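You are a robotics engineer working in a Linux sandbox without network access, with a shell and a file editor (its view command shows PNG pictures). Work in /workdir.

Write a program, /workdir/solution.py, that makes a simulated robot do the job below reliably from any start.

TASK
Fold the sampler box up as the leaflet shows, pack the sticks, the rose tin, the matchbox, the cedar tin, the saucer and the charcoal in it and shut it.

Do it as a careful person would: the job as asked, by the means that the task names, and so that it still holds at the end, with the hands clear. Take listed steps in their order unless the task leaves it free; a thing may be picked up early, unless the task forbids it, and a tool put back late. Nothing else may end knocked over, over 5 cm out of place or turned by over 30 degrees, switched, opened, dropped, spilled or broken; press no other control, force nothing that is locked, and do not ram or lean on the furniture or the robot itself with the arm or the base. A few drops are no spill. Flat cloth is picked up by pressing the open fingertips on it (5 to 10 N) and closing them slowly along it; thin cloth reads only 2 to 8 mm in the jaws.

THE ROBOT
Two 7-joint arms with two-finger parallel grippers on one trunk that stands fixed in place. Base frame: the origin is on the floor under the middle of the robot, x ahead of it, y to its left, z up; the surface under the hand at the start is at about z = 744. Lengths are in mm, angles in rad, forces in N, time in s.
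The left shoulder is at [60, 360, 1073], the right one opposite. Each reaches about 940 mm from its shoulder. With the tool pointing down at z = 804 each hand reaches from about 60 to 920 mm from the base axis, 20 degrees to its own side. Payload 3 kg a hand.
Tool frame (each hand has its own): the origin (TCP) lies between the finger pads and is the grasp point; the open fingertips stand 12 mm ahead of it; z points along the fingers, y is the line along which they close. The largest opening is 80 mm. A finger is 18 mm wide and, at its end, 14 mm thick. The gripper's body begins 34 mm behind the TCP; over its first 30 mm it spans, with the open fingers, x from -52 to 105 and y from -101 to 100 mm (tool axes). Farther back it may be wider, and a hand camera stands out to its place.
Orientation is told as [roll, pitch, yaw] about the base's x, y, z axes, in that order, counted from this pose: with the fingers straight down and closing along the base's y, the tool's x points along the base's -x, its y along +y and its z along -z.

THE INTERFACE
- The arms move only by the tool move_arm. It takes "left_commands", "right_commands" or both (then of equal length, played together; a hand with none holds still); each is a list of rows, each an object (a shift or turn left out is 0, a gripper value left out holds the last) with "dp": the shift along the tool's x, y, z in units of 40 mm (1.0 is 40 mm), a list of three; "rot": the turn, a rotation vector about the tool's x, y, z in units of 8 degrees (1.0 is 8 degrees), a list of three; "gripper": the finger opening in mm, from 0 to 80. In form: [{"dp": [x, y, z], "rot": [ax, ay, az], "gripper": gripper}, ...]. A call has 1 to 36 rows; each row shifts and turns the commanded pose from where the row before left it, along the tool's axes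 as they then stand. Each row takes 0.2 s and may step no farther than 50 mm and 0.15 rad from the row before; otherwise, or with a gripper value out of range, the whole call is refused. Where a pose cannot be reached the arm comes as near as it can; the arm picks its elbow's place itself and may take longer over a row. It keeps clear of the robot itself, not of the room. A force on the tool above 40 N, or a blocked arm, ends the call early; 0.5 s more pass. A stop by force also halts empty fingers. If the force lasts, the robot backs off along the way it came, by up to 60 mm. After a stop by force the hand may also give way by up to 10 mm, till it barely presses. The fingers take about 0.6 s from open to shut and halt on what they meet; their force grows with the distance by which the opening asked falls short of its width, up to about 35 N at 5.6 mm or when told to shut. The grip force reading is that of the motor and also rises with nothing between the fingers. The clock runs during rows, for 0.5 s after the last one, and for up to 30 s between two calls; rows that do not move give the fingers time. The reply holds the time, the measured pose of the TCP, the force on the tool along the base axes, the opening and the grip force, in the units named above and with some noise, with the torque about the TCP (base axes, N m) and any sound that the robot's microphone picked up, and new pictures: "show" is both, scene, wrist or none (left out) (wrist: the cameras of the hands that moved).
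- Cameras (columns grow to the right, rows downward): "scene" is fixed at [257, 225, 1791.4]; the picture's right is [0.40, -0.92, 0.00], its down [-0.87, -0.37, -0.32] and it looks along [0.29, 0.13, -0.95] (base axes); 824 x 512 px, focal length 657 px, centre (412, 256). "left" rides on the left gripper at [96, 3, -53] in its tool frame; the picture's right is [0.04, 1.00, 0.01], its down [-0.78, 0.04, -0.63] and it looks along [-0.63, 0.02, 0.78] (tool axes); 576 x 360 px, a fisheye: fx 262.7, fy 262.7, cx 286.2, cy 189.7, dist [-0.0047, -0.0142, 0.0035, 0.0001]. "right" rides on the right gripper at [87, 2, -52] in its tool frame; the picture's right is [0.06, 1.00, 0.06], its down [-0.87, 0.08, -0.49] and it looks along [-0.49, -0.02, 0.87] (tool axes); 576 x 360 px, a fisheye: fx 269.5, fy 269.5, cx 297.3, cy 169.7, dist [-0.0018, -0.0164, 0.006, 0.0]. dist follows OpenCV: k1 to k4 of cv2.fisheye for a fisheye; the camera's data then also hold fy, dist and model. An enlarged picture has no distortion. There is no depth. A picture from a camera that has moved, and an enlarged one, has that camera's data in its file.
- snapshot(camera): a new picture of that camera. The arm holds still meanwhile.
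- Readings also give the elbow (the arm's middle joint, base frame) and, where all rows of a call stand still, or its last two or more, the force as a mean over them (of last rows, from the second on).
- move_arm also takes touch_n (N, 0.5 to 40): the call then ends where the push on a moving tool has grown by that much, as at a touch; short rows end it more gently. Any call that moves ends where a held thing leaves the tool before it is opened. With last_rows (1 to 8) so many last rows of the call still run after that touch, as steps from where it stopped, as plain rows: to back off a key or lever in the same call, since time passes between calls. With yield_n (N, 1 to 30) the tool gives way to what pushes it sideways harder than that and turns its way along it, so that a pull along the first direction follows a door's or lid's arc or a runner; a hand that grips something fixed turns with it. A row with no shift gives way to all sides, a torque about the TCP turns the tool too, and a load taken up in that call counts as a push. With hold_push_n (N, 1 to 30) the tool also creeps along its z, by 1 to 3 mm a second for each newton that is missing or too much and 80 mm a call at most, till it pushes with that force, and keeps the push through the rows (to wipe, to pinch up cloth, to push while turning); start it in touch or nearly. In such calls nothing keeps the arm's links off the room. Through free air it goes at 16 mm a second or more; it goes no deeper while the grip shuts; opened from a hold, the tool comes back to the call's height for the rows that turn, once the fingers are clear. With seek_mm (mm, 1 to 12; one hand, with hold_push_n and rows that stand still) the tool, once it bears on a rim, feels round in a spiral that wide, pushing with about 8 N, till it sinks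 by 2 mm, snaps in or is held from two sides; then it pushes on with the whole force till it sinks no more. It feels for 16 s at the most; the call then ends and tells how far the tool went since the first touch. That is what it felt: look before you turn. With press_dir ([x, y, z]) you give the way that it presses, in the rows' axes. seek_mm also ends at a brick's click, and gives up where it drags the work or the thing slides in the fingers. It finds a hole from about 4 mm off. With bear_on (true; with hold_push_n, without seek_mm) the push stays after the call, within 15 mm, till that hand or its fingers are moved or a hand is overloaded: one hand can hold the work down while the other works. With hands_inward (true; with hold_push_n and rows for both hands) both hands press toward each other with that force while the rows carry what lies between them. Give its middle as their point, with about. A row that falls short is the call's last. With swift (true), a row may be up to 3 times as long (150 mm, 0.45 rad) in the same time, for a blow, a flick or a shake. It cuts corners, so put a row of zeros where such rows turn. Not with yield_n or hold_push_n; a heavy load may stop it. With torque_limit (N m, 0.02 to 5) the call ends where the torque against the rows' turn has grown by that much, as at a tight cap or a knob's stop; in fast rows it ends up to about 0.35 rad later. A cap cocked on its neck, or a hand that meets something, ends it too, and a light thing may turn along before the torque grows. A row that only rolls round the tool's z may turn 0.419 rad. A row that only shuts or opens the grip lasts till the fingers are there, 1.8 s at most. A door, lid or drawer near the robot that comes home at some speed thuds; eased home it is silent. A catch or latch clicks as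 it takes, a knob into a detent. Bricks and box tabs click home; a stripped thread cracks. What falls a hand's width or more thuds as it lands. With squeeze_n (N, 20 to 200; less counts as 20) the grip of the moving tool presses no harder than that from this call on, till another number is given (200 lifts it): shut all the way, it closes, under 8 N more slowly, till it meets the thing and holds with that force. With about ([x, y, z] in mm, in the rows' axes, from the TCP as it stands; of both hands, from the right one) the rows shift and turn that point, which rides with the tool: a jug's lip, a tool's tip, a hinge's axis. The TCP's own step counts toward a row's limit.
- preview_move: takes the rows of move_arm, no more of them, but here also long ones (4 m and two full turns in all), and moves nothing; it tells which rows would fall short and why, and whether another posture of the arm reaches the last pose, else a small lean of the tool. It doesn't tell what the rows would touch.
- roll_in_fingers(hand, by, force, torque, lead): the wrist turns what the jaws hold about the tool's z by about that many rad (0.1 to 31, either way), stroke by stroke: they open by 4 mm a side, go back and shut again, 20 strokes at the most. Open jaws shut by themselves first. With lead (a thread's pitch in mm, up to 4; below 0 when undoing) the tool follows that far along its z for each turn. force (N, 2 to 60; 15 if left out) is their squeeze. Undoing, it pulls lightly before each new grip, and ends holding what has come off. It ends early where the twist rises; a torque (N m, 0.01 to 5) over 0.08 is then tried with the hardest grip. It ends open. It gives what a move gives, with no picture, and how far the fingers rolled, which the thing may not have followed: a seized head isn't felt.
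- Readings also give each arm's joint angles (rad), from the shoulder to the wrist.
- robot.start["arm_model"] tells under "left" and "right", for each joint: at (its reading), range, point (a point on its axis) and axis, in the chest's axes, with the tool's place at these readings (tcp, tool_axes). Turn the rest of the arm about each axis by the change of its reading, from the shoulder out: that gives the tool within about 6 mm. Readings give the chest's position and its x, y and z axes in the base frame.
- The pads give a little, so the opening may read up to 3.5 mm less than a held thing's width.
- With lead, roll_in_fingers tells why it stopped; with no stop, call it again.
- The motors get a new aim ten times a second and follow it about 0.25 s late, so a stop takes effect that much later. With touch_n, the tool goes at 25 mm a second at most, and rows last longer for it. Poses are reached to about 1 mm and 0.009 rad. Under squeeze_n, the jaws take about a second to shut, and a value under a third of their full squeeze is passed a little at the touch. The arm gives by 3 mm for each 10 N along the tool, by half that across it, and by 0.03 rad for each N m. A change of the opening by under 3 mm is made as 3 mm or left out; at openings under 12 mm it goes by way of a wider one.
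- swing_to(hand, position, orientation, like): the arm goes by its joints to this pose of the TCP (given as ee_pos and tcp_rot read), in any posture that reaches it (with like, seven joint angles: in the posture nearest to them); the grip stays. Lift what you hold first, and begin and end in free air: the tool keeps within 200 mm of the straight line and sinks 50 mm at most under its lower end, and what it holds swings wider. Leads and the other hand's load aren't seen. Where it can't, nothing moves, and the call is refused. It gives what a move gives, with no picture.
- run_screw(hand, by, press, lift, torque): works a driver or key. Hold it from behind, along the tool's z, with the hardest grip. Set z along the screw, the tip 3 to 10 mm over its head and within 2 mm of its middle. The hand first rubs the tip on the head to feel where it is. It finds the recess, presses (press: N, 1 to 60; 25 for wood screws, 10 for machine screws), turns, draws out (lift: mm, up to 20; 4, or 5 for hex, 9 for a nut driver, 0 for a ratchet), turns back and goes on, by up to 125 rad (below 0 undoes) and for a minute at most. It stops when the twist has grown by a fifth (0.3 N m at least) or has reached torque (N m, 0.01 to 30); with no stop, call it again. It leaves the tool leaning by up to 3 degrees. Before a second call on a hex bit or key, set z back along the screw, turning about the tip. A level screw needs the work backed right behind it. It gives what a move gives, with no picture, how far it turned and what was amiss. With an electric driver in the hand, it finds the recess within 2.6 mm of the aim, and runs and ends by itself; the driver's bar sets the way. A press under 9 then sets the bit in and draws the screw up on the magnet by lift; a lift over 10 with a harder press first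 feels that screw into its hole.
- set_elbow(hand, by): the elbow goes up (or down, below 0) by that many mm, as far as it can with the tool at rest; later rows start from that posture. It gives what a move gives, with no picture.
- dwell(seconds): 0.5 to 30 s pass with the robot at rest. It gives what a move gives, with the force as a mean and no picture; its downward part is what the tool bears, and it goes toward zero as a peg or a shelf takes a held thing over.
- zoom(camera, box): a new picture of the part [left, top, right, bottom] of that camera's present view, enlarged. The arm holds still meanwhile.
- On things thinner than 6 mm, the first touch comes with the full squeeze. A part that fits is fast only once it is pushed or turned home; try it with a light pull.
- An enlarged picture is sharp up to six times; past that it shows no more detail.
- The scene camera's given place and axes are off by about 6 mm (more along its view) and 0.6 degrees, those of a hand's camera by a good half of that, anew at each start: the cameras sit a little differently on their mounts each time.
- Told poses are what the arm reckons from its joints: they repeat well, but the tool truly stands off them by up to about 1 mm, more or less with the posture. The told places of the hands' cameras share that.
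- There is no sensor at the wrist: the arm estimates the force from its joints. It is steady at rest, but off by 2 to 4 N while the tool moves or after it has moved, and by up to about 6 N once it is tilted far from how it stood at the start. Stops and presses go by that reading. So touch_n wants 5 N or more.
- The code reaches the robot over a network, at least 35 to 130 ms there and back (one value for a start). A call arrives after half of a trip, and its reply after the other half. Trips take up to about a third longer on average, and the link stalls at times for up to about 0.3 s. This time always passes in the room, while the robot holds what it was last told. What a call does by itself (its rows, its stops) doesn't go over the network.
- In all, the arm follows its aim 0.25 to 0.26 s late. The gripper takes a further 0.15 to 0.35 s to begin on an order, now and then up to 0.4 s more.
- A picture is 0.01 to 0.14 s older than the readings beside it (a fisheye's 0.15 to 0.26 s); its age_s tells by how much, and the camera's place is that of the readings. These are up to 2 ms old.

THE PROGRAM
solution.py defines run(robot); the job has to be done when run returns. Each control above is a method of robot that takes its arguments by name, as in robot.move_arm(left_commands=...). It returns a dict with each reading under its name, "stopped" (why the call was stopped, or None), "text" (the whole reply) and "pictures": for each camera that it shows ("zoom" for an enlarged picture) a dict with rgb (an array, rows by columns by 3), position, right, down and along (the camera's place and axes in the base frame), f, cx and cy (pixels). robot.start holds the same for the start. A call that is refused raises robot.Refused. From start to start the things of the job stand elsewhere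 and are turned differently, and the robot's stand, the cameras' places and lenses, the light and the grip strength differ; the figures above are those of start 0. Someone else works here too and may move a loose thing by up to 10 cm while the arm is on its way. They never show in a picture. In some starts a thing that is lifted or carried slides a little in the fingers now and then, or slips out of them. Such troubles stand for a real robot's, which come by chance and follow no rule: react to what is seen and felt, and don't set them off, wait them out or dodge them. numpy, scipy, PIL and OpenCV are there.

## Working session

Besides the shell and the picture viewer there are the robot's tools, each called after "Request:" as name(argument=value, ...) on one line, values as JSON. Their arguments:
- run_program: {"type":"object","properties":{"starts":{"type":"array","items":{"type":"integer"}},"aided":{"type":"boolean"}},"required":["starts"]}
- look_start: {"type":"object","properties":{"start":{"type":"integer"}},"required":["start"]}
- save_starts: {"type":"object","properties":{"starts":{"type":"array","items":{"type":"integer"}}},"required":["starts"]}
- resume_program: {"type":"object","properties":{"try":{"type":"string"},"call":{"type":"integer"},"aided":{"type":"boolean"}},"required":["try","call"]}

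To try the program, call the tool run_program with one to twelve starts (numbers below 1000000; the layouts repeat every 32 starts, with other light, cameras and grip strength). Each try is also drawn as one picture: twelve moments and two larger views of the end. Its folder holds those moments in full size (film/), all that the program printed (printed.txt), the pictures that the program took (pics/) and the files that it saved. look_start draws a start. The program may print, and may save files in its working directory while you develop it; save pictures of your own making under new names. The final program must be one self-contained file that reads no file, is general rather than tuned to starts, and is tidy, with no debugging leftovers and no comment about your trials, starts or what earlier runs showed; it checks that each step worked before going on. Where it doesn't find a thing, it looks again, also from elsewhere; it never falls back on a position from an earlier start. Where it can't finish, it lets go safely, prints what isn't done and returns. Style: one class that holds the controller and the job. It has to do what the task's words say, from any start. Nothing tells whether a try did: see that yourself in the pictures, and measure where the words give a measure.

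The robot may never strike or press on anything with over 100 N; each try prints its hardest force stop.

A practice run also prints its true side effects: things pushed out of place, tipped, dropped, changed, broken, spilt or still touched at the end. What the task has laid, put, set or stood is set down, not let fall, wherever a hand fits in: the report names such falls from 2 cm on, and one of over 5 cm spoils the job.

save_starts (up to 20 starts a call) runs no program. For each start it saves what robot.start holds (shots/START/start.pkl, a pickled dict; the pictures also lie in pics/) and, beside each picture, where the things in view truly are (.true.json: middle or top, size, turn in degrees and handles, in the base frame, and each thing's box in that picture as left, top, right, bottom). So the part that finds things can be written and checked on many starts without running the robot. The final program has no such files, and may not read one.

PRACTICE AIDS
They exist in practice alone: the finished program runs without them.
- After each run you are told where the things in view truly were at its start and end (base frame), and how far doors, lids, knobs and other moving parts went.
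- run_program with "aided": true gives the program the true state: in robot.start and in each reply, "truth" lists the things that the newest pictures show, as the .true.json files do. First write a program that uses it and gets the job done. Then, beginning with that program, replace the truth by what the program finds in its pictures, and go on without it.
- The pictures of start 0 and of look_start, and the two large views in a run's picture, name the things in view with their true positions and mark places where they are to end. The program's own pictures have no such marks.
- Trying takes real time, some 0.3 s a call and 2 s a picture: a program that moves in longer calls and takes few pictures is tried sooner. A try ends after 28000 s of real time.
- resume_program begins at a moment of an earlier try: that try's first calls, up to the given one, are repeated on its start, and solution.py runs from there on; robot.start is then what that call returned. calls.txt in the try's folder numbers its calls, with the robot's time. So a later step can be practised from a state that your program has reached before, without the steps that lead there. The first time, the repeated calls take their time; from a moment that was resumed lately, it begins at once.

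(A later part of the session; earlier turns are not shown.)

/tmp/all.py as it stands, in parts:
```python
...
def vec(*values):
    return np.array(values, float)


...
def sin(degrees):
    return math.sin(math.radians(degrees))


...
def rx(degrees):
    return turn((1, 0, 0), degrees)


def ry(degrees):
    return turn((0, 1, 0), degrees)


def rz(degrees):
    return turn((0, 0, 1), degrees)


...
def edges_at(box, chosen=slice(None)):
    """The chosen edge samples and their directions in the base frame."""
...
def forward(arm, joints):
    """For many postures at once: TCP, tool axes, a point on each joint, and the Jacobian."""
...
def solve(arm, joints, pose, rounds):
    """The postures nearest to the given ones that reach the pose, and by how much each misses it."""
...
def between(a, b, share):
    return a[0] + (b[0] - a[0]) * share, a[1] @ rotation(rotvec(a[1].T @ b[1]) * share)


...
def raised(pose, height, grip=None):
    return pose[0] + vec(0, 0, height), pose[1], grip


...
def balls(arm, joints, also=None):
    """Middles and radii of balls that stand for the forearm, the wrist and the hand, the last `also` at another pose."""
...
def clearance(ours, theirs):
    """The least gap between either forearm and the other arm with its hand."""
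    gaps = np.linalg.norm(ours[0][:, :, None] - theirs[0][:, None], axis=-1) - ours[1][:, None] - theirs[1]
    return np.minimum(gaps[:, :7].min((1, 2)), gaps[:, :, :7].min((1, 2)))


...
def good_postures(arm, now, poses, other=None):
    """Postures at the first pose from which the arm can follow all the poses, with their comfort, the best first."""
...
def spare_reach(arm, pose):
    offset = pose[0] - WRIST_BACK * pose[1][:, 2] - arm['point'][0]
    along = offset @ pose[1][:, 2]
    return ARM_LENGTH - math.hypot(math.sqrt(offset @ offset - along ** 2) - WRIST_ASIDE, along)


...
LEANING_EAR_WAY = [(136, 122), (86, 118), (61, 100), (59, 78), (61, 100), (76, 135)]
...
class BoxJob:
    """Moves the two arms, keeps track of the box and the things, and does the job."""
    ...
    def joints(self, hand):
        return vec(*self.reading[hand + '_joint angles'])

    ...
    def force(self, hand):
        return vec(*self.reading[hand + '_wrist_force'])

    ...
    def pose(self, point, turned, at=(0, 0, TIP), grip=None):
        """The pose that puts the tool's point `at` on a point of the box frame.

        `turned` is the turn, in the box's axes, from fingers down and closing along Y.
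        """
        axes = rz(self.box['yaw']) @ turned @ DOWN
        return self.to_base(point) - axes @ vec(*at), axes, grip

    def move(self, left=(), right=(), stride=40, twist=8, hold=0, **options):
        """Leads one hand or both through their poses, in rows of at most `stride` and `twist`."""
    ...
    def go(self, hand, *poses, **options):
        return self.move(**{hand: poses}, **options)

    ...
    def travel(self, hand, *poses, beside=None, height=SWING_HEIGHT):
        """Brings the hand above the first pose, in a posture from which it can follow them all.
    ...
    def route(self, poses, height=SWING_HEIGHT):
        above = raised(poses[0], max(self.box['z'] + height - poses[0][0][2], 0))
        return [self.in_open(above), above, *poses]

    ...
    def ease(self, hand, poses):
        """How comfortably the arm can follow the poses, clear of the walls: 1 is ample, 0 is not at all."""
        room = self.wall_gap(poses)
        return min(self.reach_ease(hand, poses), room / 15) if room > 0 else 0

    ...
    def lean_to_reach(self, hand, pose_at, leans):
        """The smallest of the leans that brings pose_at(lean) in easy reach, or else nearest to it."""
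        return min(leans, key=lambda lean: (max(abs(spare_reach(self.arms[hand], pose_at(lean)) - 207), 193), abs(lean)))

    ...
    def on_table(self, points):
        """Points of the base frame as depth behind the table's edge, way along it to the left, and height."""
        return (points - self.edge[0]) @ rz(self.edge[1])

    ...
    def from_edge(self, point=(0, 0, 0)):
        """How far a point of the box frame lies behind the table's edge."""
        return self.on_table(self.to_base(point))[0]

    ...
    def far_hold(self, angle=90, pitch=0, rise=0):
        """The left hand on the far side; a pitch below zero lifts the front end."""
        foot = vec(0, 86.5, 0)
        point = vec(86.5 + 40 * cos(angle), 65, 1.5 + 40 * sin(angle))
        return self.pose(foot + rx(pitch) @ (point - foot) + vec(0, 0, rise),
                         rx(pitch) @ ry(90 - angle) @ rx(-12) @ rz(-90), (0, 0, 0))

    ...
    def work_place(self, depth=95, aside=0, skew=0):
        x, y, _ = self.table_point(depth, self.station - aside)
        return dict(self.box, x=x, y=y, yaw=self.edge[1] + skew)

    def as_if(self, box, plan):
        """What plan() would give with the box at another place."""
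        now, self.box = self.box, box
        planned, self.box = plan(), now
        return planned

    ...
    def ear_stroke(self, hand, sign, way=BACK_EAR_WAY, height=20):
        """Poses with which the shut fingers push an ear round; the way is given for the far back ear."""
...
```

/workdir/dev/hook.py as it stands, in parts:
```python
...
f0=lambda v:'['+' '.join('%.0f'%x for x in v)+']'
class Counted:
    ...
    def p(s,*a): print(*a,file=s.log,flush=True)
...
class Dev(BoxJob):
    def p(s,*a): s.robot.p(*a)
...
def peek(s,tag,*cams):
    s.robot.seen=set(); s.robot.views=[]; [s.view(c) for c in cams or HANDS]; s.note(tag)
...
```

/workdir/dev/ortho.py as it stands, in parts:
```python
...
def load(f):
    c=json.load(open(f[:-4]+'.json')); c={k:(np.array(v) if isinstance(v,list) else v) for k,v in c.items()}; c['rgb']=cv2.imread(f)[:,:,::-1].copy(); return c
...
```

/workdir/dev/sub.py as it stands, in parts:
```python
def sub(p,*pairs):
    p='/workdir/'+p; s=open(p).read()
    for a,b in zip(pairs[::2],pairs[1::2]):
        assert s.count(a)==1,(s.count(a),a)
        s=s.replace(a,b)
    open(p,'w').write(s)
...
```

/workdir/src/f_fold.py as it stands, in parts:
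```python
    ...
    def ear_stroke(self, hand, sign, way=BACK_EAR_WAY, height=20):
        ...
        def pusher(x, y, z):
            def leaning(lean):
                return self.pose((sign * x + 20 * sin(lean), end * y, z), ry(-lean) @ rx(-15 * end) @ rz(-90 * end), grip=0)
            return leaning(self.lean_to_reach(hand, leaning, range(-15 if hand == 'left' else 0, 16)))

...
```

```bash
cd /workdir; sed -n 1,87p src/f_fold.py; cat dev/t_dry.py | head -70
```

```text
    # ----- Folding ----------------------------------------------------------------------------

    def near_hold(self, angle, pitch=0, rise=0):
        """The right hand on the near side, which stands at `angle`; pitch lifts the lid's end."""
        foot = vec(0, -191, 0)
        point = vec(-86.5 - 40 * cos(angle), -20, 1.5 + 40 * sin(angle))
        return self.pose(foot + rx(pitch) @ (point - foot) + vec(0, 0, rise),
                         rx(pitch) @ ry(angle - 90) @ rz(90), (0, 0, 0))

    def far_hold(self, angle=90, pitch=0, rise=0):
        """The left hand on the far side; a pitch below zero lifts the front end."""
        foot = vec(0, 86.5, 0)
        point = vec(86.5 + 40 * cos(angle), 65, 1.5 + 40 * sin(angle))
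        return self.pose(foot + rx(pitch) @ (point - foot) + vec(0, 0, rise),
                         rx(pitch) @ ry(90 - angle) @ rx(-12) @ rz(-90), (0, 0, 0))

    def front_hold(self, pitch=0, rise=0):
        """The right hand on the finished front wall; pitch lifts the lid's end."""
        foot = vec(0, -88, 0)
        return self.pose(foot + rx(pitch) @ (vec(0, -83.2, 26) - foot) + vec(0, 0, rise), rx(pitch) @ rz(180))

    def tilting(self):
        return [self.near_hold(70), self.near_hold(66, 6, 4), self.near_hold(76)]

    def work_place(self, depth=95, aside=0, skew=0):
        x, y, _ = self.table_point(depth, self.station - aside)
        return dict(self.box, x=x, y=y, yaw=self.edge[1] + skew)

    def as_if(self, box, plan):
        """What plan() would give with the box at another place."""
        now, self.box = self.box, box
        planned, self.box = plan(), now
        return planned

    def best_place(self, tasks):
        """Where the box should lie for the arms to follow tasks(), a list of hands with their poses."""
        best = 0, None
        depths = sorted((55, 75, 95, 120, 145, 170, 200), key=lambda depth: abs(depth - 95) + 2 * abs(depth - self.from_edge()))
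        for skew, aside, depth in product((0, -8, -16, -24), sorted({0, self.leeway}), depths):
            box, enough = self.work_place(depth, aside, skew), 0.25 if skew or aside else 0.6
            if best[0] < enough and self.on_table(edges_at(box)[0])[:, 0].max() < LEAFLET_FOOT - 15:
                best = best_of(best, (min(self.ease(hand, poses) for hand, poses in self.as_if(box, tasks)), box))
        if best[1] is None:
            raise Setback('there is no place for the box that both arms reach')
        return best[1]

    def overhang_place(self):
        """The nearest place, by drawing only, at which the near side stands out over the table's edge."""
        front, rear = self.from_edge((0, -167, 0)), self.from_edge((0, 320, 0))
        share = (167 - 20) / 487
        skew = self.box['yaw'] - self.edge[1]
        for _ in range(3):
            goal = (116 - 9 * abs(math.tan(math.radians(skew)))) * cos(skew)
            if self.from_edge((0, -20, 0)) < goal + 3:
                return None
            if front < goal:
                ends = front, front + (goal - front) / share
            else:
                ends = (goal - share * min(rear, goal)) / (1 - share), min(rear, goal)
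            skew = math.degrees(math.asin((ends[0] - ends[1]) / 487))
        yaw = self.edge[1] + skew
        x, y, _ = self.to_base((0, -167, 0)) + rz(self.edge[1])[:, 0] * (ends[0] - front) + 167 * rz(yaw)[:, 1]
        return dict(x=x, y=y, yaw=yaw)

    def draw_to_edge(self):
        """Draws the blank by its two ends till a finger can get under the near side."""
        def pusher(hand, gap, z, lean):
            if hand == 'left':
                return self.pose((76.5 + gap, 319, z), ry(-lean), (9, 0, TIP), 0)
            return self.pose((84 + gap, -167, z), ry(-lean) @ rz(180), (-9, 0, TIP), 0)

        for _ in range(3):
            goal = self.overhang_place()
            if goal is None:
                return
            lean = {hand: self.lean_to_reach(hand, lambda lean: pusher(hand, 5, 0, lean), range(least, 46))
                    for hand, least in zip(HANDS, (3, 26))}
            for hand in HANDS:
                self.travel(hand, *[pusher(hand, gap, z, lean[hand]) for gap, z in ((5, 60), (5, 0), (-70, 0))])
            for gap, z, stride in ((5, 15, 20), (5, 0.4, 3), (0, 0.4, 3)):
                self.move(*[[pusher(hand, gap, z, lean[hand])] for hand in HANDS], stride=stride)
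            self.box.update(goal)
            self.move(*[[pusher(hand, 0, 0.4, lean[hand])] for hand in HANDS], stride=5, hold=1)
            self.move(*[[pusher(hand, 4, 8, lean[hand]), pusher(hand, 4, 110, lean[hand])] for hand in HANDS], hold=1)
            self.look(*HANDS)
        raise Setback('the blank does not come to the edge of the table')

# kinematic dry run of the job on all layouts
from load import *
import traceback,os
os.makedirs('/tmp/dry',exist_ok=True)
ED=pickle.load(open('/workdir/dev/edges.pkl','rb'))
class Fake:
    class Refused(Exception): pass
    def __init__(s,st):
        s.start=st; s.A={h:arm_of(st,h) for h in HANDS}; s.q={h:s.A[h]['at'][None].copy() for h in HANDS}; s.w={h:80 for h in HANDS}
        s.cmd={h:tuple(x[0] for x in forward(s.A[h],s.q[h])[:2]) for h in HANDS}; s.worst={}; s.tag=''; s.t=0
    def note(s,k,v):
        if v<s.worst.get((s.tag,k),1e9): s.worst[s.tag,k]=v
    def check(s):
        B={h:balls(s.A[h],s.q[h]) for h in HANDS}; s.note('clear',clearance(B['left'],B['right'])[0]-40)
        for h in HANDS:
            q=s.q[h][0]; s.note('lim'+h[0],(np.minimum(q-s.A[h]['range'][:,0],s.A[h]['range'][:,1]-q).min()-.1)*100)
            _,_,pt,J=forward(s.A[h],s.q[h]); s.note('self'+h[0],clearance(B[h],(pt[:,1:2]+vec(60,-60)[:,None]*J[:,None,3:,1],vec(66,66)))[0]-28); s.note('wall',off_wall(s.A[h],B[h])[0]*30+10); p,R=s.cmd[h]; C=np.array([(x,y,z) for x,y,z in ((30,100,-34),(-30,100,-34),(30,-100,-34),(-30,-100,-34),(-52,0,-36),(112,0,-48),(0,100,-100),(0,-100,-100))])@R.T+p
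            X=(C-s.e[0])@rz(s.e[1])[:,0]; Y=(C-s.e[0])@rz(s.e[1])[:,1]; Z=C[:,2]-s.e[0][2]
            s.note('leaf'+h[0],np.where((Y>s.leaf-4)&(Z<270),(316+.65*Z-X)*.84-5,99).min()); s.note('plat'+h[0],np.hypot(np.maximum(C[:,0]-165,0),np.maximum(C[:,2]-740,0)).min()-10)
    def reply(s,stopped=None):
        r=dict(stopped=stopped,text='')
        for h in HANDS:
            p,R=(x[0] for x in forward(s.A[h],s.q[h])[:2])
            r.update({h+'_ee_pos':p,h+'_tcp_rot':Rotation.from_matrix(R@DOWN).as_euler('xyz'),h+'_wrist_force':(0,0,0),h+'_grip_width':s.w[h],h+'_joint angles':s.q[h][0]})
        return r
    def move_arm(s,**k):
        rows={h:k[h+'_commands'] for h in HANDS if h+'_commands' in k}; s.t+=.6
        for rr in zip(*rows.values()):
            s.t+=.2
            for h,r in zip(rows,rr):
                p,R=s.cmd[h]; s.cmd[h]=(p+R@vec(*r['dp'])*40,R@rotation(np.radians(vec(*r['rot'])*8))); s.w[h]=r['gripper']
                q,m=solve(s.A[h],s.q[h],s.cmd[h],3); s.note('jump'+h[0],(.6-abs(q-s.q[h]).max())*100); s.q[h]=q
            s.check()
        return s.reply()
    def swing_to(s,hand,position,orientation,like):
        Q=s.q[hand]+np.linspace(0,1,21)[:,None]*(like-s.q[hand]); P,R=forward(s.A[hand],Q)[:2]; pts=(P[:,None]+np.vstack([BODY_POINTS,[(0,54,12),(0,-54,12)]])@R.transpose(0,2,1)).reshape(-1,3)
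        if hasattr(s,'W'): s.note('SWING'+hand[0],least_gap(pts,s.W)-10); s.note('SINK'+hand[0],pts[:,2].min()-s.e[0][2]-75)
        s.q[hand]=np.array([like]); s.cmd[hand]=(vec(*position),Rotation.from_euler('xyz',orientation).as_matrix()@DOWN); s.check(); s.t+=2; return s.reply()
    def set_elbow(s,hand,by):
        s.note('elbow',s.worst.get((s.tag,'elbow'),0)-1); A=s.A[hand]; z=lambda q:forward(A,q)[2][0,3,2]; z0=z(s.q[hand])
        for _ in range(60):
            q=s.q[hand]; n=np.linalg.svd(forward(A,q)[3][0])[2][-1]*.03; q2=max([solve(A,q+k*n,s.cmd[hand],2)[0] for k in (1,-1)],key=z)
            if z(q2)<z(q)+.01 or z(q)>z0+by: break
            s.q[hand]=q2
        return s.reply()
    def dwell(s,seconds): return s.reply()
_gp=good_postures; _cf=comfort; LAST={}
def comfort(arm,joints,other):
    _,_,pt,J=forward(arm,joints); e=pt[:,3]-arm['point'][0]
    LAST['t'].append(np.array([np.minimum(joints-arm['range'][:,0],arm['range'][:,1]-joints).min(1),np.linalg.svd(J,compute_uv=False)[:,-1],clearance(balls(arm,joints),other) if other else 99+0*e[:,0],off_wall(arm,balls(arm,joints))*30+20,e[:,2],LAST['m'][:len(e)]*-1 if len(LAST['m'])==len(e) else 0*e[:,0]])); LAST['q']=joints
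    c=_cf(arm,joints,other); LAST['c'].append(c+100*LAST['t'][-1][5]); return c
_so=solve
def solve(*a): r=_so(*a); LAST['m']=r[1]; return r
def good_postures(arm,now,poses,*a):
    LAST.update(t=[],c=[]); r=_gp(arm,now,poses,*a)
    if not r and a and os.environ.get('V'):
        if not LAST['t']: print('   no IK, spare',[round(spare_reach(arm,p)) for p in poses])
        else: c=np.array(LAST['c']); k=c.min(0).argmax(); print('   lim,sv,clear,wall,ez,miss',np.array(LAST['t'])[:,:,k].min(0).round(3).tolist(),'at',c[:,k].argmin(),'of',len(c),LAST['q'][k],[round(spare_reach(arm,p)) for p in poses])
    return r
fit_thing=lambda c,t,**k:(1,t)
import load; load.fit_thing=fit_thing; load.comfort=comfort; load.solve=solve; load.good_postures=good_postures
class Dry(BoxJob):
    def spot_things(s,names):
        s.park('left'); mid=(s.leaflet-TABLE_END+s.station-150)/2; [s.look_down(s.table_point(d,mid+a,290),y) for d,a,y in ((260, 0, 0), (130, 30, 90), (300, 0, 150), (130, 200, 90))[:int(os.environ.get('NV',1))]]; s.things.update({k:s.kept[k] for k in names})
    def look_at(s,h,seen): s.notes.append(h[0].upper()*(h=='left')+seen['name'][:2]); return seen
    def slide_in_hand(s,*a): return np.zeros(3)
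    def thing_camera(s,*a): return None
    def view(s,*a): return None
    def cameras(s,v): return v
    def tilted_point(s,*a,**k): return 135.5,50,25
```

```bash
cd /workdir; sed -n 66,77p runs/114_start419/log.txt | cut -c1-170; sed -n 90,102p runs/114_start419/log.txt | cut -c1-170; ls runs/114_start419/ | head -80 | tr '\n' ' '; ls runs/114_start419/pics | sed -n 30,60p | tr '\n' ' '
```

```text
    m #89 raise_far_side:35 r[-93 -21 28] F[-0 -0 -0] w27.9 c131
    m #90 withdraw:3 r[-59 -130 109] F[-0 -0 -1] w27.9 c189
== fold_front_ears MARK 91 165s
    m #92 shift_blank:4 l[86 62 29] F[-2 1 4] w2.8 c176
  L #94 shift_blank:5 0.94 mv[-1 -5 0] err[0.5 -0.6 -0.1] y-0.1 FS=89
    m #95 withdraw:3 r[-42 -130 148] F[0 -1 -2] w27.9 c173
    m #96 travel r[-136 -122 148] F[1 0 1] w27.9 [0.2 -0.7 1.3 3.0 1.4 0.6 -1.1] [-131 -316 1334]
    m #97 sweep_ear:2 r[-136 -122 65] F[-1 -1 2] w0.0 c219
    m #98 sweep_ear:3 r[-137 -123 28] F[-2 -1 1] w0.0 c207
    m #99 sweep_ear:4 r[-116 -121 28] F[-2 -1 2] w0.0 c190
!! SETBACK stopped in row 4 (right hand): the force on the tool passed its limit at 40 N (the readings are from after the stop); the commanded pose is now the me [('fold_
  L #102 setback  err[0.5 -0.6 -0.1] y-0.1
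    m #117 pinch:5 l[108 70 60] F[-1 1 1] w27.0 c156
    m #118 pinch:6 l[96 62 28] F[-0 -0 1] w27.0 c157
    m #119 pinch:8 l[96 62 28] F[-0 -0 1] w2.8 c157
    m #120 shift_blank:4 l[87 63 30] F[-1 1 6] w2.8 c182
  L #122 shift_blank:5 0.88 mv[1 -0 0] err[-0.2 -0.4 -0.1] y-0.2 FS=89
    m #123 travel r[-136 -122 148] F[-1 1 2] w80.0 [0.2 -0.6 1.2 3.0 1.4 0.5 -1.1] [-108 -316 1350]
    m #124 sweep_ear:2 l[86 62 30] F[-2 2 9] w2.8 r[-136 -122 65] F[-1 -0 -0] w0.0 c213
    m #125 sweep_ear:3 r[-136 -122 28] F[-0 -0 2] w0.0 c200
    m #126 sweep_ear:4 l[87 62 30] F[-1 3 7] w2.8 r[-76 -135 80] F[-0 -1 -2] w0.0 c188
  L #128 fold_front_ear:12 0.87 mv[-0 0 -0] err[-0.0 -0.8 -0.1] y0.0 NFE=59
    m #129 shift_blank:4 l[87 62 29] F[1 -0 8] w2.8 c194
  L #131 shift_blank:5 0.84 mv[0 0 0] err[0.2 -0.9 -0.1] y0.2
    m #132 withdraw:3 l[86 62 29] F[-0 2 7] w2.8 r[-93 -124 148] F[1 -0 -0] w0.0 c212
astray511.pkl at354.pkl at377.pkl at400.pkl at423.pkl at442.pkl at465.pkl at484.pkl at514.pkl at537.pkl at556.pkl calls.txt film film.png fit026.jpg fit042.jpg fit052.jpg fit062.jpg fit065.jpg fit072.jpg fit083.jpg fit086.jpg fit094.jpg fit102.jpg fit115.jpg fit122.jpg fit128.jpg fit131.jpg fit138.jpg fit142.jpg fit153.jpg fit160.jpg fit170.jpg fit180.jpg fit191.jpg fit197.jpg fit202.jpg fit208.jpg fit214.jpg fit223.jpg fit227.jpg fit234.jpg fit238.jpg fit244.jpg fit259.jpg fit265.jpg fit280.jpg fit287.jpg fit301.jpg fit310.jpg fit319.jpg fit330.jpg fit336.jpg fit341.jpg fit370.jpg fit393.jpg fit416.jpg fit458.jpg fit491.jpg fit501.jpg fit530.jpg fit572.jpg fit581.jpg fit590.jpg fit596.jpg fit604.jpg held360.pkl held362.pkl held383.pkl held385.pkl held406.pkl held408.pkl held429.pkl held431.pkl held448.pkl held450.pkl held471.pkl held473.pkl held520.pkl held522.pkl 041_right.png 045_right.json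 045_right.png 051_left.json 051_left.png 052_right.json 052_right.png 064_left.json 064_left.png 065_right.json 065_right.png 077_left.json 077_left.png 078_right.json 078_right.png 080_left.json 080_left.png 081_right.json 081_right.png 089_left.json 089_left.png 090_right.json 090_right.png 094_left.json 094_left.png 095_right.json 095_right.png 101_left.json 101_left.png 102_right.json 102_right.png 
```

```bash
cd /workdir; dev/py <<'E'
from load import *
st=pickle.loads(pickle.load(open('/workdir/runs/114_start419/states.pkl','rb'))[91])
j=BoxJob.__new__(BoxJob); j.__dict__.update(st['job'])
print(j.arms['right']['range'].round(2).tolist(), j.from_edge(), j.edge, j.station, j.box['x'], j.box['y'])
q={'right':solve(j.arms['right'],vec(0.5,-0.2,0.6,2.9,-0.6,0.3,0.1)[None],j.aim['right'],30)[0][0],'left':solve(j.arms['left'],j.arms['left']['at'][None],j.aim['left'],30)[0][0]}
j.joints=lambda h:q[h]
stroke=lambda: j.ear_stroke('right', -1, LEANING_EAR_WAY, 28)
for skew in (0,-8,-16):
  for d in (95,120,145,170):
    b=j.work_place(d,0,skew)
    P=j.as_if(b,lambda: good_postures(j.arms['right'],q['right'],j.route(stroke())))
    print(skew,d,round(b['x']),round(b['y']),round(j.on_table(edges_at(b)[0])[:,0].max()),'L %.2f'%j.ease('left',j.as_if(b,lambda:[j.far_hold()])),[(p.round(1).tolist(),round(w,2)) for p,w in P[:2]],round(max([w for p,w in P],default=0),2))
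E
```

```text
[[-2.86, 2.86], [-1.73, 1.73], [-2.86, 2.86], [0.1, 3.04], [-2.86, 2.86], [-0.58, 3.12], [-3.65, 2.08]] 91.46272207886015 [array([278.5,  36.4, 731.6]), np.float64(-8.18222005901329)] 7.250383506112157e-15 369.65490083758925 27.500627310046323
0 95 373 23 218 L 1.00 [([0.2, -0.7, 1.2, 3.0, 1.4, 0.6, -1.4], np.float64(0.15)), ([0.2, -0.7, 1.2, 3.0, 1.4, 0.6, -1.4], np.float64(0.15))] 0.15
0 120 397 19 243 L 1.00 [([0.0, -0.6, 1.2, 3.0, 1.4, 0.6, -1.4], np.float64(0.24)), ([0.6, -0.3, 0.5, 3.0, 1.0, 0.3, -1.2], np.float64(0.08))] 0.24
0 145 422 16 268 L 1.00 [([1.0, -0.3, 0.0, 3.0, 0.6, 0.2, -1.0], np.float64(0.07)), ([0.9, -0.3, 0.1, 3.0, 0.6, 0.2, -1.0], np.float64(0.09))] 0.17
0 170 447 12 293 L 0.00 [([-0.0, -0.4, 1.1, 2.9, 1.2, 0.5, -1.5], np.float64(0.42)), ([-0.0, -0.4, 1.0, 2.9, 1.2, 0.5, -1.5], np.float64(0.41))] 0.42
-8 95 373 23 255 L 1.00 [([0.2, -0.7, 1.3, 3.0, 1.4, 0.6, -1.1], np.float64(0.25)), ([0.2, -0.7, 1.3, 2.9, 1.4, 0.6, -1.1], np.float64(0.25))] 0.25
-8 120 397 19 280 L 1.00 [([0.1, -0.6, 1.3, 2.9, 1.4, 0.6, -1.2], np.float64(0.32)), ([0.1, -0.6, 1.3, 2.9, 1.4, 0.6, -1.2], np.float64(0.33))] 0.33
-8 145 422 16 305 L 0.54 [([-0.0, -0.6, 1.3, 2.9, 1.4, 0.6, -1.3], np.float64(0.41)), ([-0.0, -0.6, 1.3, 2.9, 1.4, 0.6, -1.3], np.float64(0.41))] 0.42
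-8 170 447 12 330 L 0.00 [([-0.2, -0.5, 1.3, 2.9, 1.3, 0.6, -1.3], np.float64(0.51)), ([-0.2, -0.6, 1.3, 2.9, 1.4, 0.6, -1.3], np.float64(0.52))] 0.52
-16 95 373 23 289 L 1.00 [([0.9, -0.3, 0.3, 3.0, -0.9, 0.2, 0.8], np.float64(0.21)), ([1.0, -0.2, 0.1, 2.9, -0.9, 0.3, 0.8], np.float64(0.19))] 0.38
-16 120 397 19 314 L 1.00 [([0.9, -0.2, 0.1, 2.9, -1.0, 0.2, 0.8], np.float64(0.24)), ([0.9, -0.2, 0.1, 2.9, -1.0, 0.2, 0.8], np.float64(0.24))] 0.42
-16 145 422 16 339 L 0.07 [([-0.1, -0.6, 1.4, 2.8, 1.4, 0.6, -1.1], np.float64(0.54)), ([-0.0, -0.6, 1.3, 2.9, 1.3, 0.5, -1.0], np.float64(0.52))] 0.54
-16 170 447 12 364 L 0.00 [([-0.2, -0.6, 1.4, 2.8, 1.4, 0.6, -1.1], np.float64(0.62)), ([-0.2, -0.6, 1.4, 2.8, 1.4, 0.6, -1.1], np.float64(0.63))] 0.63
```

```bash
cd /workdir; cat > dev/x.py <<'E'

def sweep_ear(s,hand,stroke):
    s.travel(hand,*stroke); s.go(hand,raised(stroke[0],-15,0),hold=2); s.go(hand,stroke[1],stride=8)
    a=s.arms['right']
    for p in stroke[2:5]:
        b=s.aim[hand]
        for share in (.2,.4,.6,.8,1):
            BoxJob.move(s,right=[(*between(b,p,share),p[2])],stride=12)
            q=s.joints('right')[None]; _,_,pt,J=forward(a,q)
            s.p('      q',s.reading['right_joint angles'],f0(s.force('right')),f0(s.reading['right_elbow']),'self %.0f'%clearance(balls(a,q),(pt[:,1:2]+vec(60,-60)[:,None]*J[:,None,3:,1],vec(66,66)))[0])
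    s.peek('x','scene','right'); raise RuntimeError('done')
Dev.sweep_ear=sweep_ear
E
X=dev/x.py MF=0 dev/build 114_start419 91
```

```text
(no output)
```

Request:
resume_program(try="114_start419", call=91, aided=true)

```text
start 419: the program ran to its end; ended at 168 s after 27 calls; force stops 0; side effects: sampler right side is still touched; sampler left front ear is still touched; picture: runs/116_start419/film.png
truly, at the start (base frame, mm): sampler box middle [411.0, 17.0, 733.0], turned -2.0 degrees; sticks middle [441.0, -325.0, 741.0], turned -124.0 degrees; sampler box inside top [411.0, 19.0, 734.0], turned -2.0 degrees; rose tin middle [621.0, -443.0, 742.0], turned -10.0 degrees; matchbox middle [635.0, -351.0, 739.0], turned 47.0 degrees; cedar tin middle [318.0, -318.0, 742.0], turned 91.0 degrees; saucer middle [295.0, -252.0, 740.0], turned 175.0 degrees; charcoal middle [549.0, -322.0, 741.0], turned -64.0 degrees; box leaflet middle [688.0, -54.0, 864.0], turned -98.0 degrees; sampler box right side middle [522.0, 13.0, 733.0], turned to 0.0 degrees (shut 90.0, open 0.0); sampler box right back ear middle [526.0, 123.0, 733.0], turned to 0.0 degrees (shut 90.0, open 0.0); sampler box right front ear middle [518.0, -100.0, 733.0], turned to -0.0 degrees (shut 90.0, open 0.0); sampler box right lid wing middle [520.0, 233.0, 733.0], turned to 0.0 degrees (shut 90.0, open 0.0); sampler box back wall middle [415.0, 128.0, 733.0], turned to -0.0 degrees (shut 90.0, open 0.0); sampler box front wall middle [407.0, -94.0, 733.0], turned to -0.0 degrees (shut 90.0, open 0.0); sampler box wall top middle [406.0, -122.0, 733.0], turned to -0.0 degrees (shut 90.0, open 0.0)
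truly, at the end (base frame, mm): sampler box middle [371.0, 20.0, 733.0], turned -17.0 degrees; sticks middle [441.0, -325.0, 741.0], turned -124.0 degrees; sampler box inside top [371.0, 21.0, 734.0], turned -17.0 degrees; rose tin middle [621.0, -443.0, 742.0], turned -10.0 degrees; matchbox middle [635.0, -351.0, 739.0], turned 47.0 degrees; cedar tin middle [318.0, -318.0, 742.0], turned 91.0 degrees; charcoal middle [549.0, -322.0, 741.0], turned -64.0 degrees; sampler box left front ear middle [283.0, -27.0, 765.0], turned to 118.3 degrees (shut 90.0, open 0.0); sampler box right back ear middle [485.0, 101.0, 757.0], turned to -0.6 degrees (shut 90.0, open 0.0); sampler box right side middle [453.0, -5.0, 758.0], turned to 90.0 degrees (shut 90.0, open 0.0); sampler box front wall middle [339.0, -87.0, 733.0], turned to 0.0 degrees (shut 90.0, open 0.0); sampler box wall top middle [331.0, -114.0, 733.0], turned to 0.6 degrees (shut 90.0, open 0.0); sampler box left side middle [280.0, 47.0, 756.0], turned to 70.5 degrees (shut 90.0, open 0.0); sampler box back wall middle [402.0, 126.0, 733.0], turned to 0.0 degrees (shut 90.0, open 0.0); sampler box inner wall middle [323.0, -140.0, 734.0], turned to 0.4 degrees (shut 90.0, open 0.0); sampler box right front ear middle [421.0, -113.0, 758.0], turned to -0.5 degrees (shut 90.0, open 0.0)
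truly, parts that move: sampler box right side turns from 90 (shut) to 0 (open) degrees: 0 at the start, 0 to 134.7 on the way, 90 at the end; sampler box right back ear turns from 90 (shut) to 0 (open) degrees: 0 at the start, -0.6 to 1.3 on the way, -0.6 at the end; sampler box right front ear turns from 90 (shut) to 0 (open) degrees: -0 at the start, -0.5 to -0 on the way, -0.5 at the end; sampler box right lid wing turns from 90 (shut) to 0 (open) degrees: 0 at the start, 0 to 0.1 on the way, 0.1 at the end; sampler box back wall turns from 90 (shut) to 0 (open) degrees: -0 at the start, -2.4 to 0.1 on the way, 0 at the end; sampler box front wall turns from 90 (shut) to 0 (open) degrees: -0 at the start, -0.1 to 2 on the way, 0 at the end; sampler box wall top turns from 90 (shut) to 0 (open) degrees: -0 at the start, -0.1 to 0.6 on the way, 0.6 at the end; sampler box lid turns from 90 (shut) to 0 (open) degrees: 0 at the start, 0 to 0 on the way, -0 at the end
```

```bash
cd /workdir; cut -c1-200 runs/116_start419/log.txt | head -30
```

```text
== fold_front_ears MARK 91 0s
    m #92 shift_blank:4 l[86 62 29] F[-3 1 5] w2.8 c176
  L #94 shift_blank:5 0.94 mv[-0 -5 0] err[0.3 -0.0 -0.1] y-0.1 NS=69? FS=89
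    m #95 withdraw:3 r[-43 -129 148] F[1 -1 -2] w27.9 c173
    m #96 travel r[-136 -122 148] F[1 0 0] w27.9 [0.2 -0.7 1.3 3.0 1.4 0.6 -1.1] [-133 -316 1333]
    m #97 sweep_ear:1 r[-136 -122 65] F[-1 -1 1] w0.0 c221
    m #98 sweep_ear:1 r[-136 -122 28] F[-2 -1 1] w0.0 c208
      q [-0.534, -0.74, 2.04, 2.782, 2.061, 0.616, -1.641] [-2 -1 0] [-110 -174 1281] self 101
      q [-0.562, -0.754, 2.032, 2.779, 2.049, 0.637, -1.658] [-3 -0 0] [-106 -168 1278] self 104
      q [-0.59, -0.749, 2.019, 2.777, 2.032, 0.637, -1.681] [-3 -1 7] [-99 -164 1280] self 106
      q [-0.628, -0.771, 2.023, 2.765, 2.028, 0.667, -1.7] [-2 -2 2] [-95 -155 1275] self 111
      q [-0.66, -0.784, 2.016, 2.758, 2.011, 0.686, -1.714] [-2 0 -0] [-91 -149 1272] self 116
      q [-0.679, -0.794, 2.016, 2.744, 2.0, 0.695, -1.714] [-4 -2 -0] [-88 -145 1269] self 121
      q [-0.698, -0.803, 2.014, 2.733, 1.99, 0.705, -1.716] [-4 -0 -1] [-85 -141 1267] self 126
      q [-0.717, -0.813, 2.014, 2.719, 1.977, 0.714, -1.716] [-5 -2 1] [-83 -137 1264] self 132
      q [-0.735, -0.822, 2.014, 2.707, 1.969, 0.721, -1.714] [-4 -1 0] [-80 -133 1262] self 137
      q [-0.752, -0.831, 2.012, 2.695, 1.957, 0.731, -1.716] [-3 -2 0] [-77 -130 1260] self 142
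      q [-0.757, -0.834, 2.014, 2.683, 1.95, 0.73, -1.705] [-3 -2 -0] [-76 -129 1259] self 146
      q [-0.763, -0.838, 2.016, 2.672, 1.941, 0.728, -1.695] [-2 -2 1] [-76 -127 1258] self 150
      q [-0.77, -0.843, 2.019, 2.66, 1.934, 0.73, -1.686] [-2 -2 1] [-75 -126 1257] self 154
      q [-0.773, -0.846, 2.021, 2.648, 1.925, 0.73, -1.676] [-0 -2 1] [-75 -125 1255] self 159
      q [-0.778, -0.852, 2.023, 2.639, 1.918, 0.73, -1.667] [-1 -2 1] [-74 -124 1254] self 162
  L #115 x  err[-0.3 1.9 -0.1] y-1.1 NS=69 NFE=-0(118)
!! FAIL RuntimeError('done') [('attempt', 2156), ('fold_front_ears', 1485), ('sweep_ear', 2344)]
  ! q left [-0.695, 1.169, 1.133, 2.244, -1.381, 0.799, -0.497]
  ! q right [-0.778, -0.852, 2.023, 2.639, 1.918, 0.73, -1.667]
  L #118 fail  err[-0.3 1.9 -0.1] y-1.1
```

```bash
cd /workdir; dev/py <<'E'
from load import *
def es(self, hand, sign, way, height, lo):
    end=-1; L=[]
    def pusher(x, y, z):
        def leaning(lean):
            return self.pose((sign * x + 20 * sin(lean), end * y, z), ry(-lean) @ rx(-15 * end) @ rz(-90 * end), grip=0)
        l=self.lean_to_reach(hand, leaning, range(lo, 16)); L.append((l,round(spare_reach(self.arms[hand],leaning(l)))))
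        return leaning(l)
    return [pusher(*way[0], 80), *[pusher(x, y, height) for x, y in way], pusher(*way[-1], 80)],L
import re
for run in ('419','442','434','435','431'):
  n=int(re.search(r'fold_front_ears MARK (\d+)',open(f'/workdir/runs/114_start{run}/log.txt').read())[1])
  st=pickle.loads(pickle.load(open(f'/workdir/runs/114_start{run}/states.pkl','rb'))[n])
  j=BoxJob.__new__(BoxJob); j.__dict__.update(st['job'])
  q={'right':solve(j.arms['right'],vec(0.5,-0.2,0.6,2.9,-0.6,0.3,0.1)[None],j.aim['right'],30)[0][0]}
  for skew,d in ((0,95),(0,145)):
    b=j.work_place(d,0,skew)
    for lo in (0,-10,-15):
      S,L=j.as_if(b,lambda: es(j,'right',-1,LEANING_EAR_WAY,28,lo))
      P=j.as_if(b,lambda: good_postures(j.arms['right'],q['right'],j.route(S)))
      print(run,skew,d,lo,L[1],L[4],[(p.round(1).tolist(),round(float(w),2)) for p,w in P[:1]],round(max([w for p,w in P],default=0),2))
E
```

```text
419 0 95 0 (0, 496) (0, 430) [([0.2, -0.7, 1.2, 3.0, 1.4, 0.6, -1.4], 0.15)] 0.15
419 0 95 -10 (-10, 488) (-10, 416) [([0.1, -0.6, 1.1, 3.0, 1.3, 0.8, -1.4], 0.24)] 0.24
419 0 95 -15 (-15, 481) (-15, 408) [([0.6, -0.4, 0.5, 3.0, 1.0, 0.6, -1.3], 0.21)] 0.27
419 0 145 0 (0, 476) (0, 403) [([1.0, -0.3, 0.0, 3.0, 0.6, 0.2, -1.0], 0.07)] 0.17
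419 0 145 -10 (-10, 464) (-3, 399) [([0.7, -0.3, 0.2, 2.9, 0.8, 0.5, -1.2], 0.31)] 0.43
419 0 145 -15 (-15, 455) (-3, 399) [([0.5, -0.3, 0.4, 2.9, 0.9, 0.6, -1.3], 0.42)] 0.51
442 0 95 0 (0, 490) (0, 412) [([0.0, -0.7, 1.1, 2.9, 1.3, 0.8, -1.6], 0.07)] 0.14
442 0 95 -10 (-10, 474) (-7, 398) [([0.4, -0.4, 0.5, 2.9, 0.9, 0.6, -1.4], 0.32)] 0.4
442 0 95 -15 (-15, 463) (-7, 398) [([0.0, -0.5, 0.9, 2.9, 1.0, 0.9, -1.5], 0.48)] 0.48
442 0 145 0 (0, 458) (0, 376) [([0.9, -0.3, -0.1, 2.9, 0.5, 0.3, -1.2], 0.31)] 0.51
442 0 145 -10 (-10, 439) (0, 376) [([1.0, -0.2, -0.2, 2.8, 0.5, 0.5, -1.2], 0.54)] 0.66
442 0 145 -15 (-15, 427) (0, 376) [([1.0, -0.2, -0.3, 2.8, 0.5, 0.6, -1.3], 0.67)] 0.75
434 0 95 0 (0, 434) (0, 350) [([1.0, -0.2, -0.1, 2.8, 0.5, 0.4, -1.3], 0.55)] 0.66
434 0 95 -10 (-10, 412) (0, 350) [([1.0, -0.2, -0.2, 2.8, 0.5, 0.6, -1.3], 0.8)] 0.85
434 0 95 -15 (-15, 399) (0, 350) [([1.1, -0.1, -0.3, 2.7, 0.5, 0.7, -1.3], 0.93)] 0.96
434 0 145 0 (0, 395) (0, 310) [([0.8, -0.1, 0.0, 2.7, 0.5, 0.4, -1.4], 0.93)] 0.96
434 0 145 -10 (0, 395) (0, 310) [([0.9, -0.1, -0.0, 2.7, 0.5, 0.5, -1.4], 0.99)] 1.0
434 0 145 -15 (0, 395) (0, 310) [([0.9, -0.1, -0.0, 2.7, 0.5, 0.5, -1.4], 0.99)] 1.0
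435 0 95 0 (0, 486) (0, 404) [([-0.3, -0.6, 1.0, 2.9, 1.2, 0.7, -1.8], 0.26)] 0.31
435 0 95 -10 (-10, 465) (-3, 398) [([-0.0, -0.4, 0.6, 2.9, 0.8, 0.7, -1.6], 0.38)] 0.53
435 0 95 -15 (-15, 452) (-3, 398) [([-0.3, -0.4, 0.9, 2.8, 0.9, 0.9, -1.7], 0.53)] 0.64
435 0 145 0 (0, 447) (0, 363) [([0.5, -0.2, 0.0, 2.9, 0.6, 0.4, -1.5], 0.43)] 0.68
435 0 145 -10 (-10, 423) (0, 363) [([0.5, -0.2, -0.1, 2.8, 0.5, 0.6, -1.5], 0.68)] 0.91
435 0 145 -15 (-15, 409) (0, 363) [([0.5, -0.2, -0.1, 2.7, 0.5, 0.7, -1.5], 0.83)] 1.0
431 0 95 0 (0, 423) (0, 339) [([0.6, -0.2, 0.0, 2.8, 0.6, 0.4, -1.5], 0.66)] 0.91
431 0 95 -10 (-10, 399) (0, 339) [([0.6, -0.1, -0.1, 2.7, 0.5, 0.6, -1.5], 0.92)] 1.0
431 0 95 -15 (-10, 399) (0, 339) [([0.6, -0.1, -0.1, 2.7, 0.5, 0.7, -1.5], 1.0)] 1.0
431 0 145 0 (0, 381) (0, 296) [([0.4, -0.0, 0.2, 2.7, 0.6, 0.5, -1.6], 1.0)] 1.0
431 0 145 -10 (0, 381) (0, 296) [([0.4, -0.0, 0.2, 2.7, 0.6, 0.5, -1.6], 1.0)] 1.0
431 0 145 -15 (0, 381) (0, 296) [([0.4, -0.0, 0.2, 2.7, 0.6, 0.5, -1.6], 1.0)] 1.0
```

```bash
cd /workdir; cp -r src /tmp/src_114; dev/py <<'E'
from sub import *
sub('src/f_fold.py',"range(-15 if hand == 'left' else 0, 16)","range(-15, 16)")
E
MF=1 STOP=fold_back_ears dev/build 114_start419 91
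```

```text
(no output)
```

Request:
resume_program(try="114_start419", call=91, aided=true)

```text
start 419: the program ran to its end; ended at 209 s after 44 calls; force stops 0; side effects: sampler right side is still touched; picture: runs/117_start419/film.png
truly, at the start (base frame, mm): sampler box middle [411.0, 17.0, 733.0], turned -2.0 degrees; sticks middle [441.0, -325.0, 741.0], turned -124.0 degrees; sampler box inside top [411.0, 19.0, 734.0], turned -2.0 degrees; rose tin middle [621.0, -443.0, 742.0], turned -10.0 degrees; matchbox middle [635.0, -351.0, 739.0], turned 47.0 degrees; cedar tin middle [318.0, -318.0, 742.0], turned 91.0 degrees; saucer middle [295.0, -252.0, 740.0], turned 175.0 degrees; charcoal middle [549.0, -322.0, 741.0], turned -64.0 degrees; box leaflet middle [688.0, -54.0, 864.0], turned -98.0 degrees; sampler box right side middle [522.0, 13.0, 733.0], turned to 0.0 degrees (shut 90.0, open 0.0); sampler box right back ear middle [526.0, 123.0, 733.0], turned to 0.0 degrees (shut 90.0, open 0.0); sampler box right front ear middle [518.0, -100.0, 733.0], turned to -0.0 degrees (shut 90.0, open 0.0); sampler box right lid wing middle [520.0, 233.0, 733.0], turned to 0.0 degrees (shut 90.0, open 0.0); sampler box back wall middle [415.0, 128.0, 733.0], turned to -0.0 degrees (shut 90.0, open 0.0); sampler box front wall middle [407.0, -94.0, 733.0], turned to -0.0 degrees (shut 90.0, open 0.0); sampler box wall top middle [406.0, -122.0, 733.0], turned to -0.0 degrees (shut 90.0, open 0.0)
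truly, at the end (base frame, mm): sampler box middle [423.0, 15.0, 736.0], turned -8.0 degrees; sticks middle [441.0, -325.0, 741.0], turned -124.0 degrees; sampler box inside top [423.0, 17.0, 737.0], turned -8.0 degrees; rose tin middle [621.0, -443.0, 742.0], turned -10.0 degrees; matchbox middle [635.0, -351.0, 739.0], turned 47.0 degrees; cedar tin middle [318.0, -318.0, 742.0], turned 91.0 degrees; saucer middle [295.0, -252.0, 740.0], turned 175.0 degrees; charcoal middle [549.0, -322.0, 741.0], turned -64.0 degrees; sampler box right back ear middle [525.0, 113.0, 757.0], turned to -0.5 degrees (shut 90.0, open 0.0); sampler box left front ear middle [318.0, -82.0, 764.0], turned to 9.4 degrees (shut 90.0, open 0.0); sampler box right side middle [509.0, 4.0, 761.0], turned to 90.1 degrees (shut 90.0, open 0.0); sampler box back wall middle [439.0, 125.0, 733.0], turned to 2.0 degrees (shut 90.0, open 0.0); sampler box wall top middle [403.0, -123.0, 739.0], turned to 1.3 degrees (shut 90.0, open 0.0); sampler box inner wall middle [399.0, -150.0, 741.0], turned to 1.3 degrees (shut 90.0, open 0.0); sampler box front wall middle [407.0, -95.0, 739.0], turned to -1.6 degrees (shut 90.0, open 0.0); sampler box left side middle [329.0, 29.0, 759.0], turned to 70.2 degrees (shut 90.0, open 0.0)
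truly, parts that move: sampler box right side turns from 90 (shut) to 0 (open) degrees: 0 at the start, 0 to 90.1 on the way, 90.1 at the end; sampler box right back ear turns from 90 (shut) to 0 (open) degrees: 0 at the start, -0.6 to 0 on the way, -0.5 at the end; sampler box right front ear turns from 90 (shut) to 0 (open) degrees: -0 at the start, -0.5 to -0 on the way, -0.5 at the end; sampler box right lid wing turns from 90 (shut) to 0 (open) degrees: 0 at the start, 0 to 1.1 on the way, 1.1 at the end; sampler box back wall turns from 90 (shut) to 0 (open) degrees: -0 at the start, -0.1 to 2 on the way, 2 at the end; sampler box front wall turns from 90 (shut) to 0 (open) degrees: -0 at the start, -1.6 to -0 on the way, -1.6 at the end; sampler box wall top turns from 90 (shut) to 0 (open) degrees: -0 at the start, -0 to 1.3 on the way, 1.3 at the end; sampler box left front ear turns from 90 (shut) to 0 (open) degrees: -0.2 at the start, -0.2 to 9.4 on the way, 9.4 at the end
fold the front ears the near front ear stands at 9 degrees
fold the front ears the near front ear stands at 13 degrees
```

```bash
cd /workdir; cut -c1-200 runs/117_start419/log.txt | grep -v withdraw | head -30; ls runs/117_start419/*.jpg
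```

```text
== fold_front_ears MARK 91 0s
    m #92 shift_blank:4 l[86 63 29] F[-3 1 5] w2.8 c187
  L #94 shift_blank:5 0.98 mv[-1 -4 0] err[-0.5 -0.9 -0.1] y0.0 NS=69 FS=89
    m #96 travel r[-141 -122 149] F[1 -1 -0] w27.9 [0.4 -0.3 0.5 2.9 0.9 0.6 -1.3] [29 -332 1397]
    m #97 sweep_ear:2 r[-141 -123 65] F[-1 -1 1] w0.0 c190
    m #98 sweep_ear:3 r[-142 -122 28] F[-2 -1 0] w0.0 c160
    m #99 sweep_ear:4 r[-82 -135 80] F[-2 -2 -1] w0.0 c190
  L #101 fold_front_ear:12 0.65 mv[2 -0 0] err[-0.5 -0.5 2.9] y-0.1 TILT2 FW=3(-2) NS=67(70) NFE=9(5)
!! SETBACK the near front ear stands at 9 degrees [('fold_front_ears', 1487), ('require', 1219)]
  L #104 setback  err[-0.5 -0.5 2.9] y-0.1 TILT2
    m #107 let_go:8 l[87 67 29] F[-1 2 1] w42.8 c220
    m #111 travel l[-20 230 271] F[-0 -1 -0] w42.8 [-1.5 1.1 2.0 2.6 -1.0 1.4 -0.6] [149 628 1238]
    m #113 travel r[-20 -110 270] F[-2 -1 0] w0.0 [1.3 -0.4 -0.6 2.6 -0.3 0.9 -0.5] [93 -424 1391]
    m #114 review:6 l[-20 230 270] F[-0 -0 1] w79.7 r[-20 -110 270] F[-2 -1 -0] w79.7 c280
  L #116 review:7 0.98 mv[-0 0 0] err[-0.3 -0.6 -0.1] y-0.1 NS=70 NFE=5 FS=70? FWg=3?
    m #117 travel l[111 72 149] F[-1 0 1] w79.7 [-0.7 1.2 1.4 1.9 -0.8 1.3 -0.7] [345 483 1176]
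    m #118 pinch:5 l[108 69 60] F[-1 0 2] w27.0 c158
    m #119 pinch:6 l[95 62 28] F[-1 0 1] w27.0 c159
    m #120 pinch:8 l[95 62 28] F[-3 -1 1] w2.8 c159
    m #121 shift_blank:4 l[87 63 29] F[-1 0 6] w2.8 c186
  L #123 shift_blank:5 0.93 mv[0 -0 0] err[-0.1 -0.6 -0.1] y0.1 FS=89
    m #124 travel r[-141 -122 148] F[-0 -0 1] w79.7 [0.5 -0.3 0.3 2.9 0.9 0.6 -1.3] [42 -338 1398]
    m #125 sweep_ear:2 r[-141 -122 65] F[-1 -0 2] w0.0 c185
    m #126 sweep_ear:3 r[-142 -122 28] F[-1 -2 3] w0.0 c156
    m #127 sweep_ear:4 l[88 63 30] F[2 3 6] w2.8 r[-82 -136 80] F[0 -1 -1] w0.0 c186
  L #129 fold_front_ear:12 0.68 mv[1 0 -0] err[0.1 -0.6 2.9] y0.2 TILT2 NFE=13(9)
!! SETBACK the near front ear stands at 13 degrees [('fold_front_ears', 1487), ('require', 1219)]
  L #132 setback  err[0.1 -0.6 2.9] y0.2 TILT2
!! FAIL RuntimeError('dev stop') [('attempt', 2159), ('report', 2295)]
  ! q left [-0.672, 1.173, 1.117, 2.147, -1.344, 0.801, -0.435]
runs/117_start419/fit094.jpg
runs/117_start419/fit101.jpg
runs/117_start419/fit104.jpg
runs/117_start419/fit116.jpg
runs/117_start419/fit123.jpg
runs/117_start419/fit129.jpg
runs/117_start419/fit132.jpg
runs/117_start419/fit135.jpg
```

```bash
cd /workdir; dev/py <<'E'
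from sub import *
sub('src/f_fold.py',"range(-15, 16)))\n\n        return [pusher","range(-15 if hand == 'left' or (x, y) == way[0] else 0, 16)))\n\n        return [pusher")
E
grep -n "way\[0\] else" src/f_fold.py; MF=1 STOP=fold_front_wall dev/build 114_start419 91
```

```text
178:            return leaning(self.lean_to_reach(hand, leaning, range(-15 if hand == 'left' or (x, y) == way[0] else 0, 16)))
```

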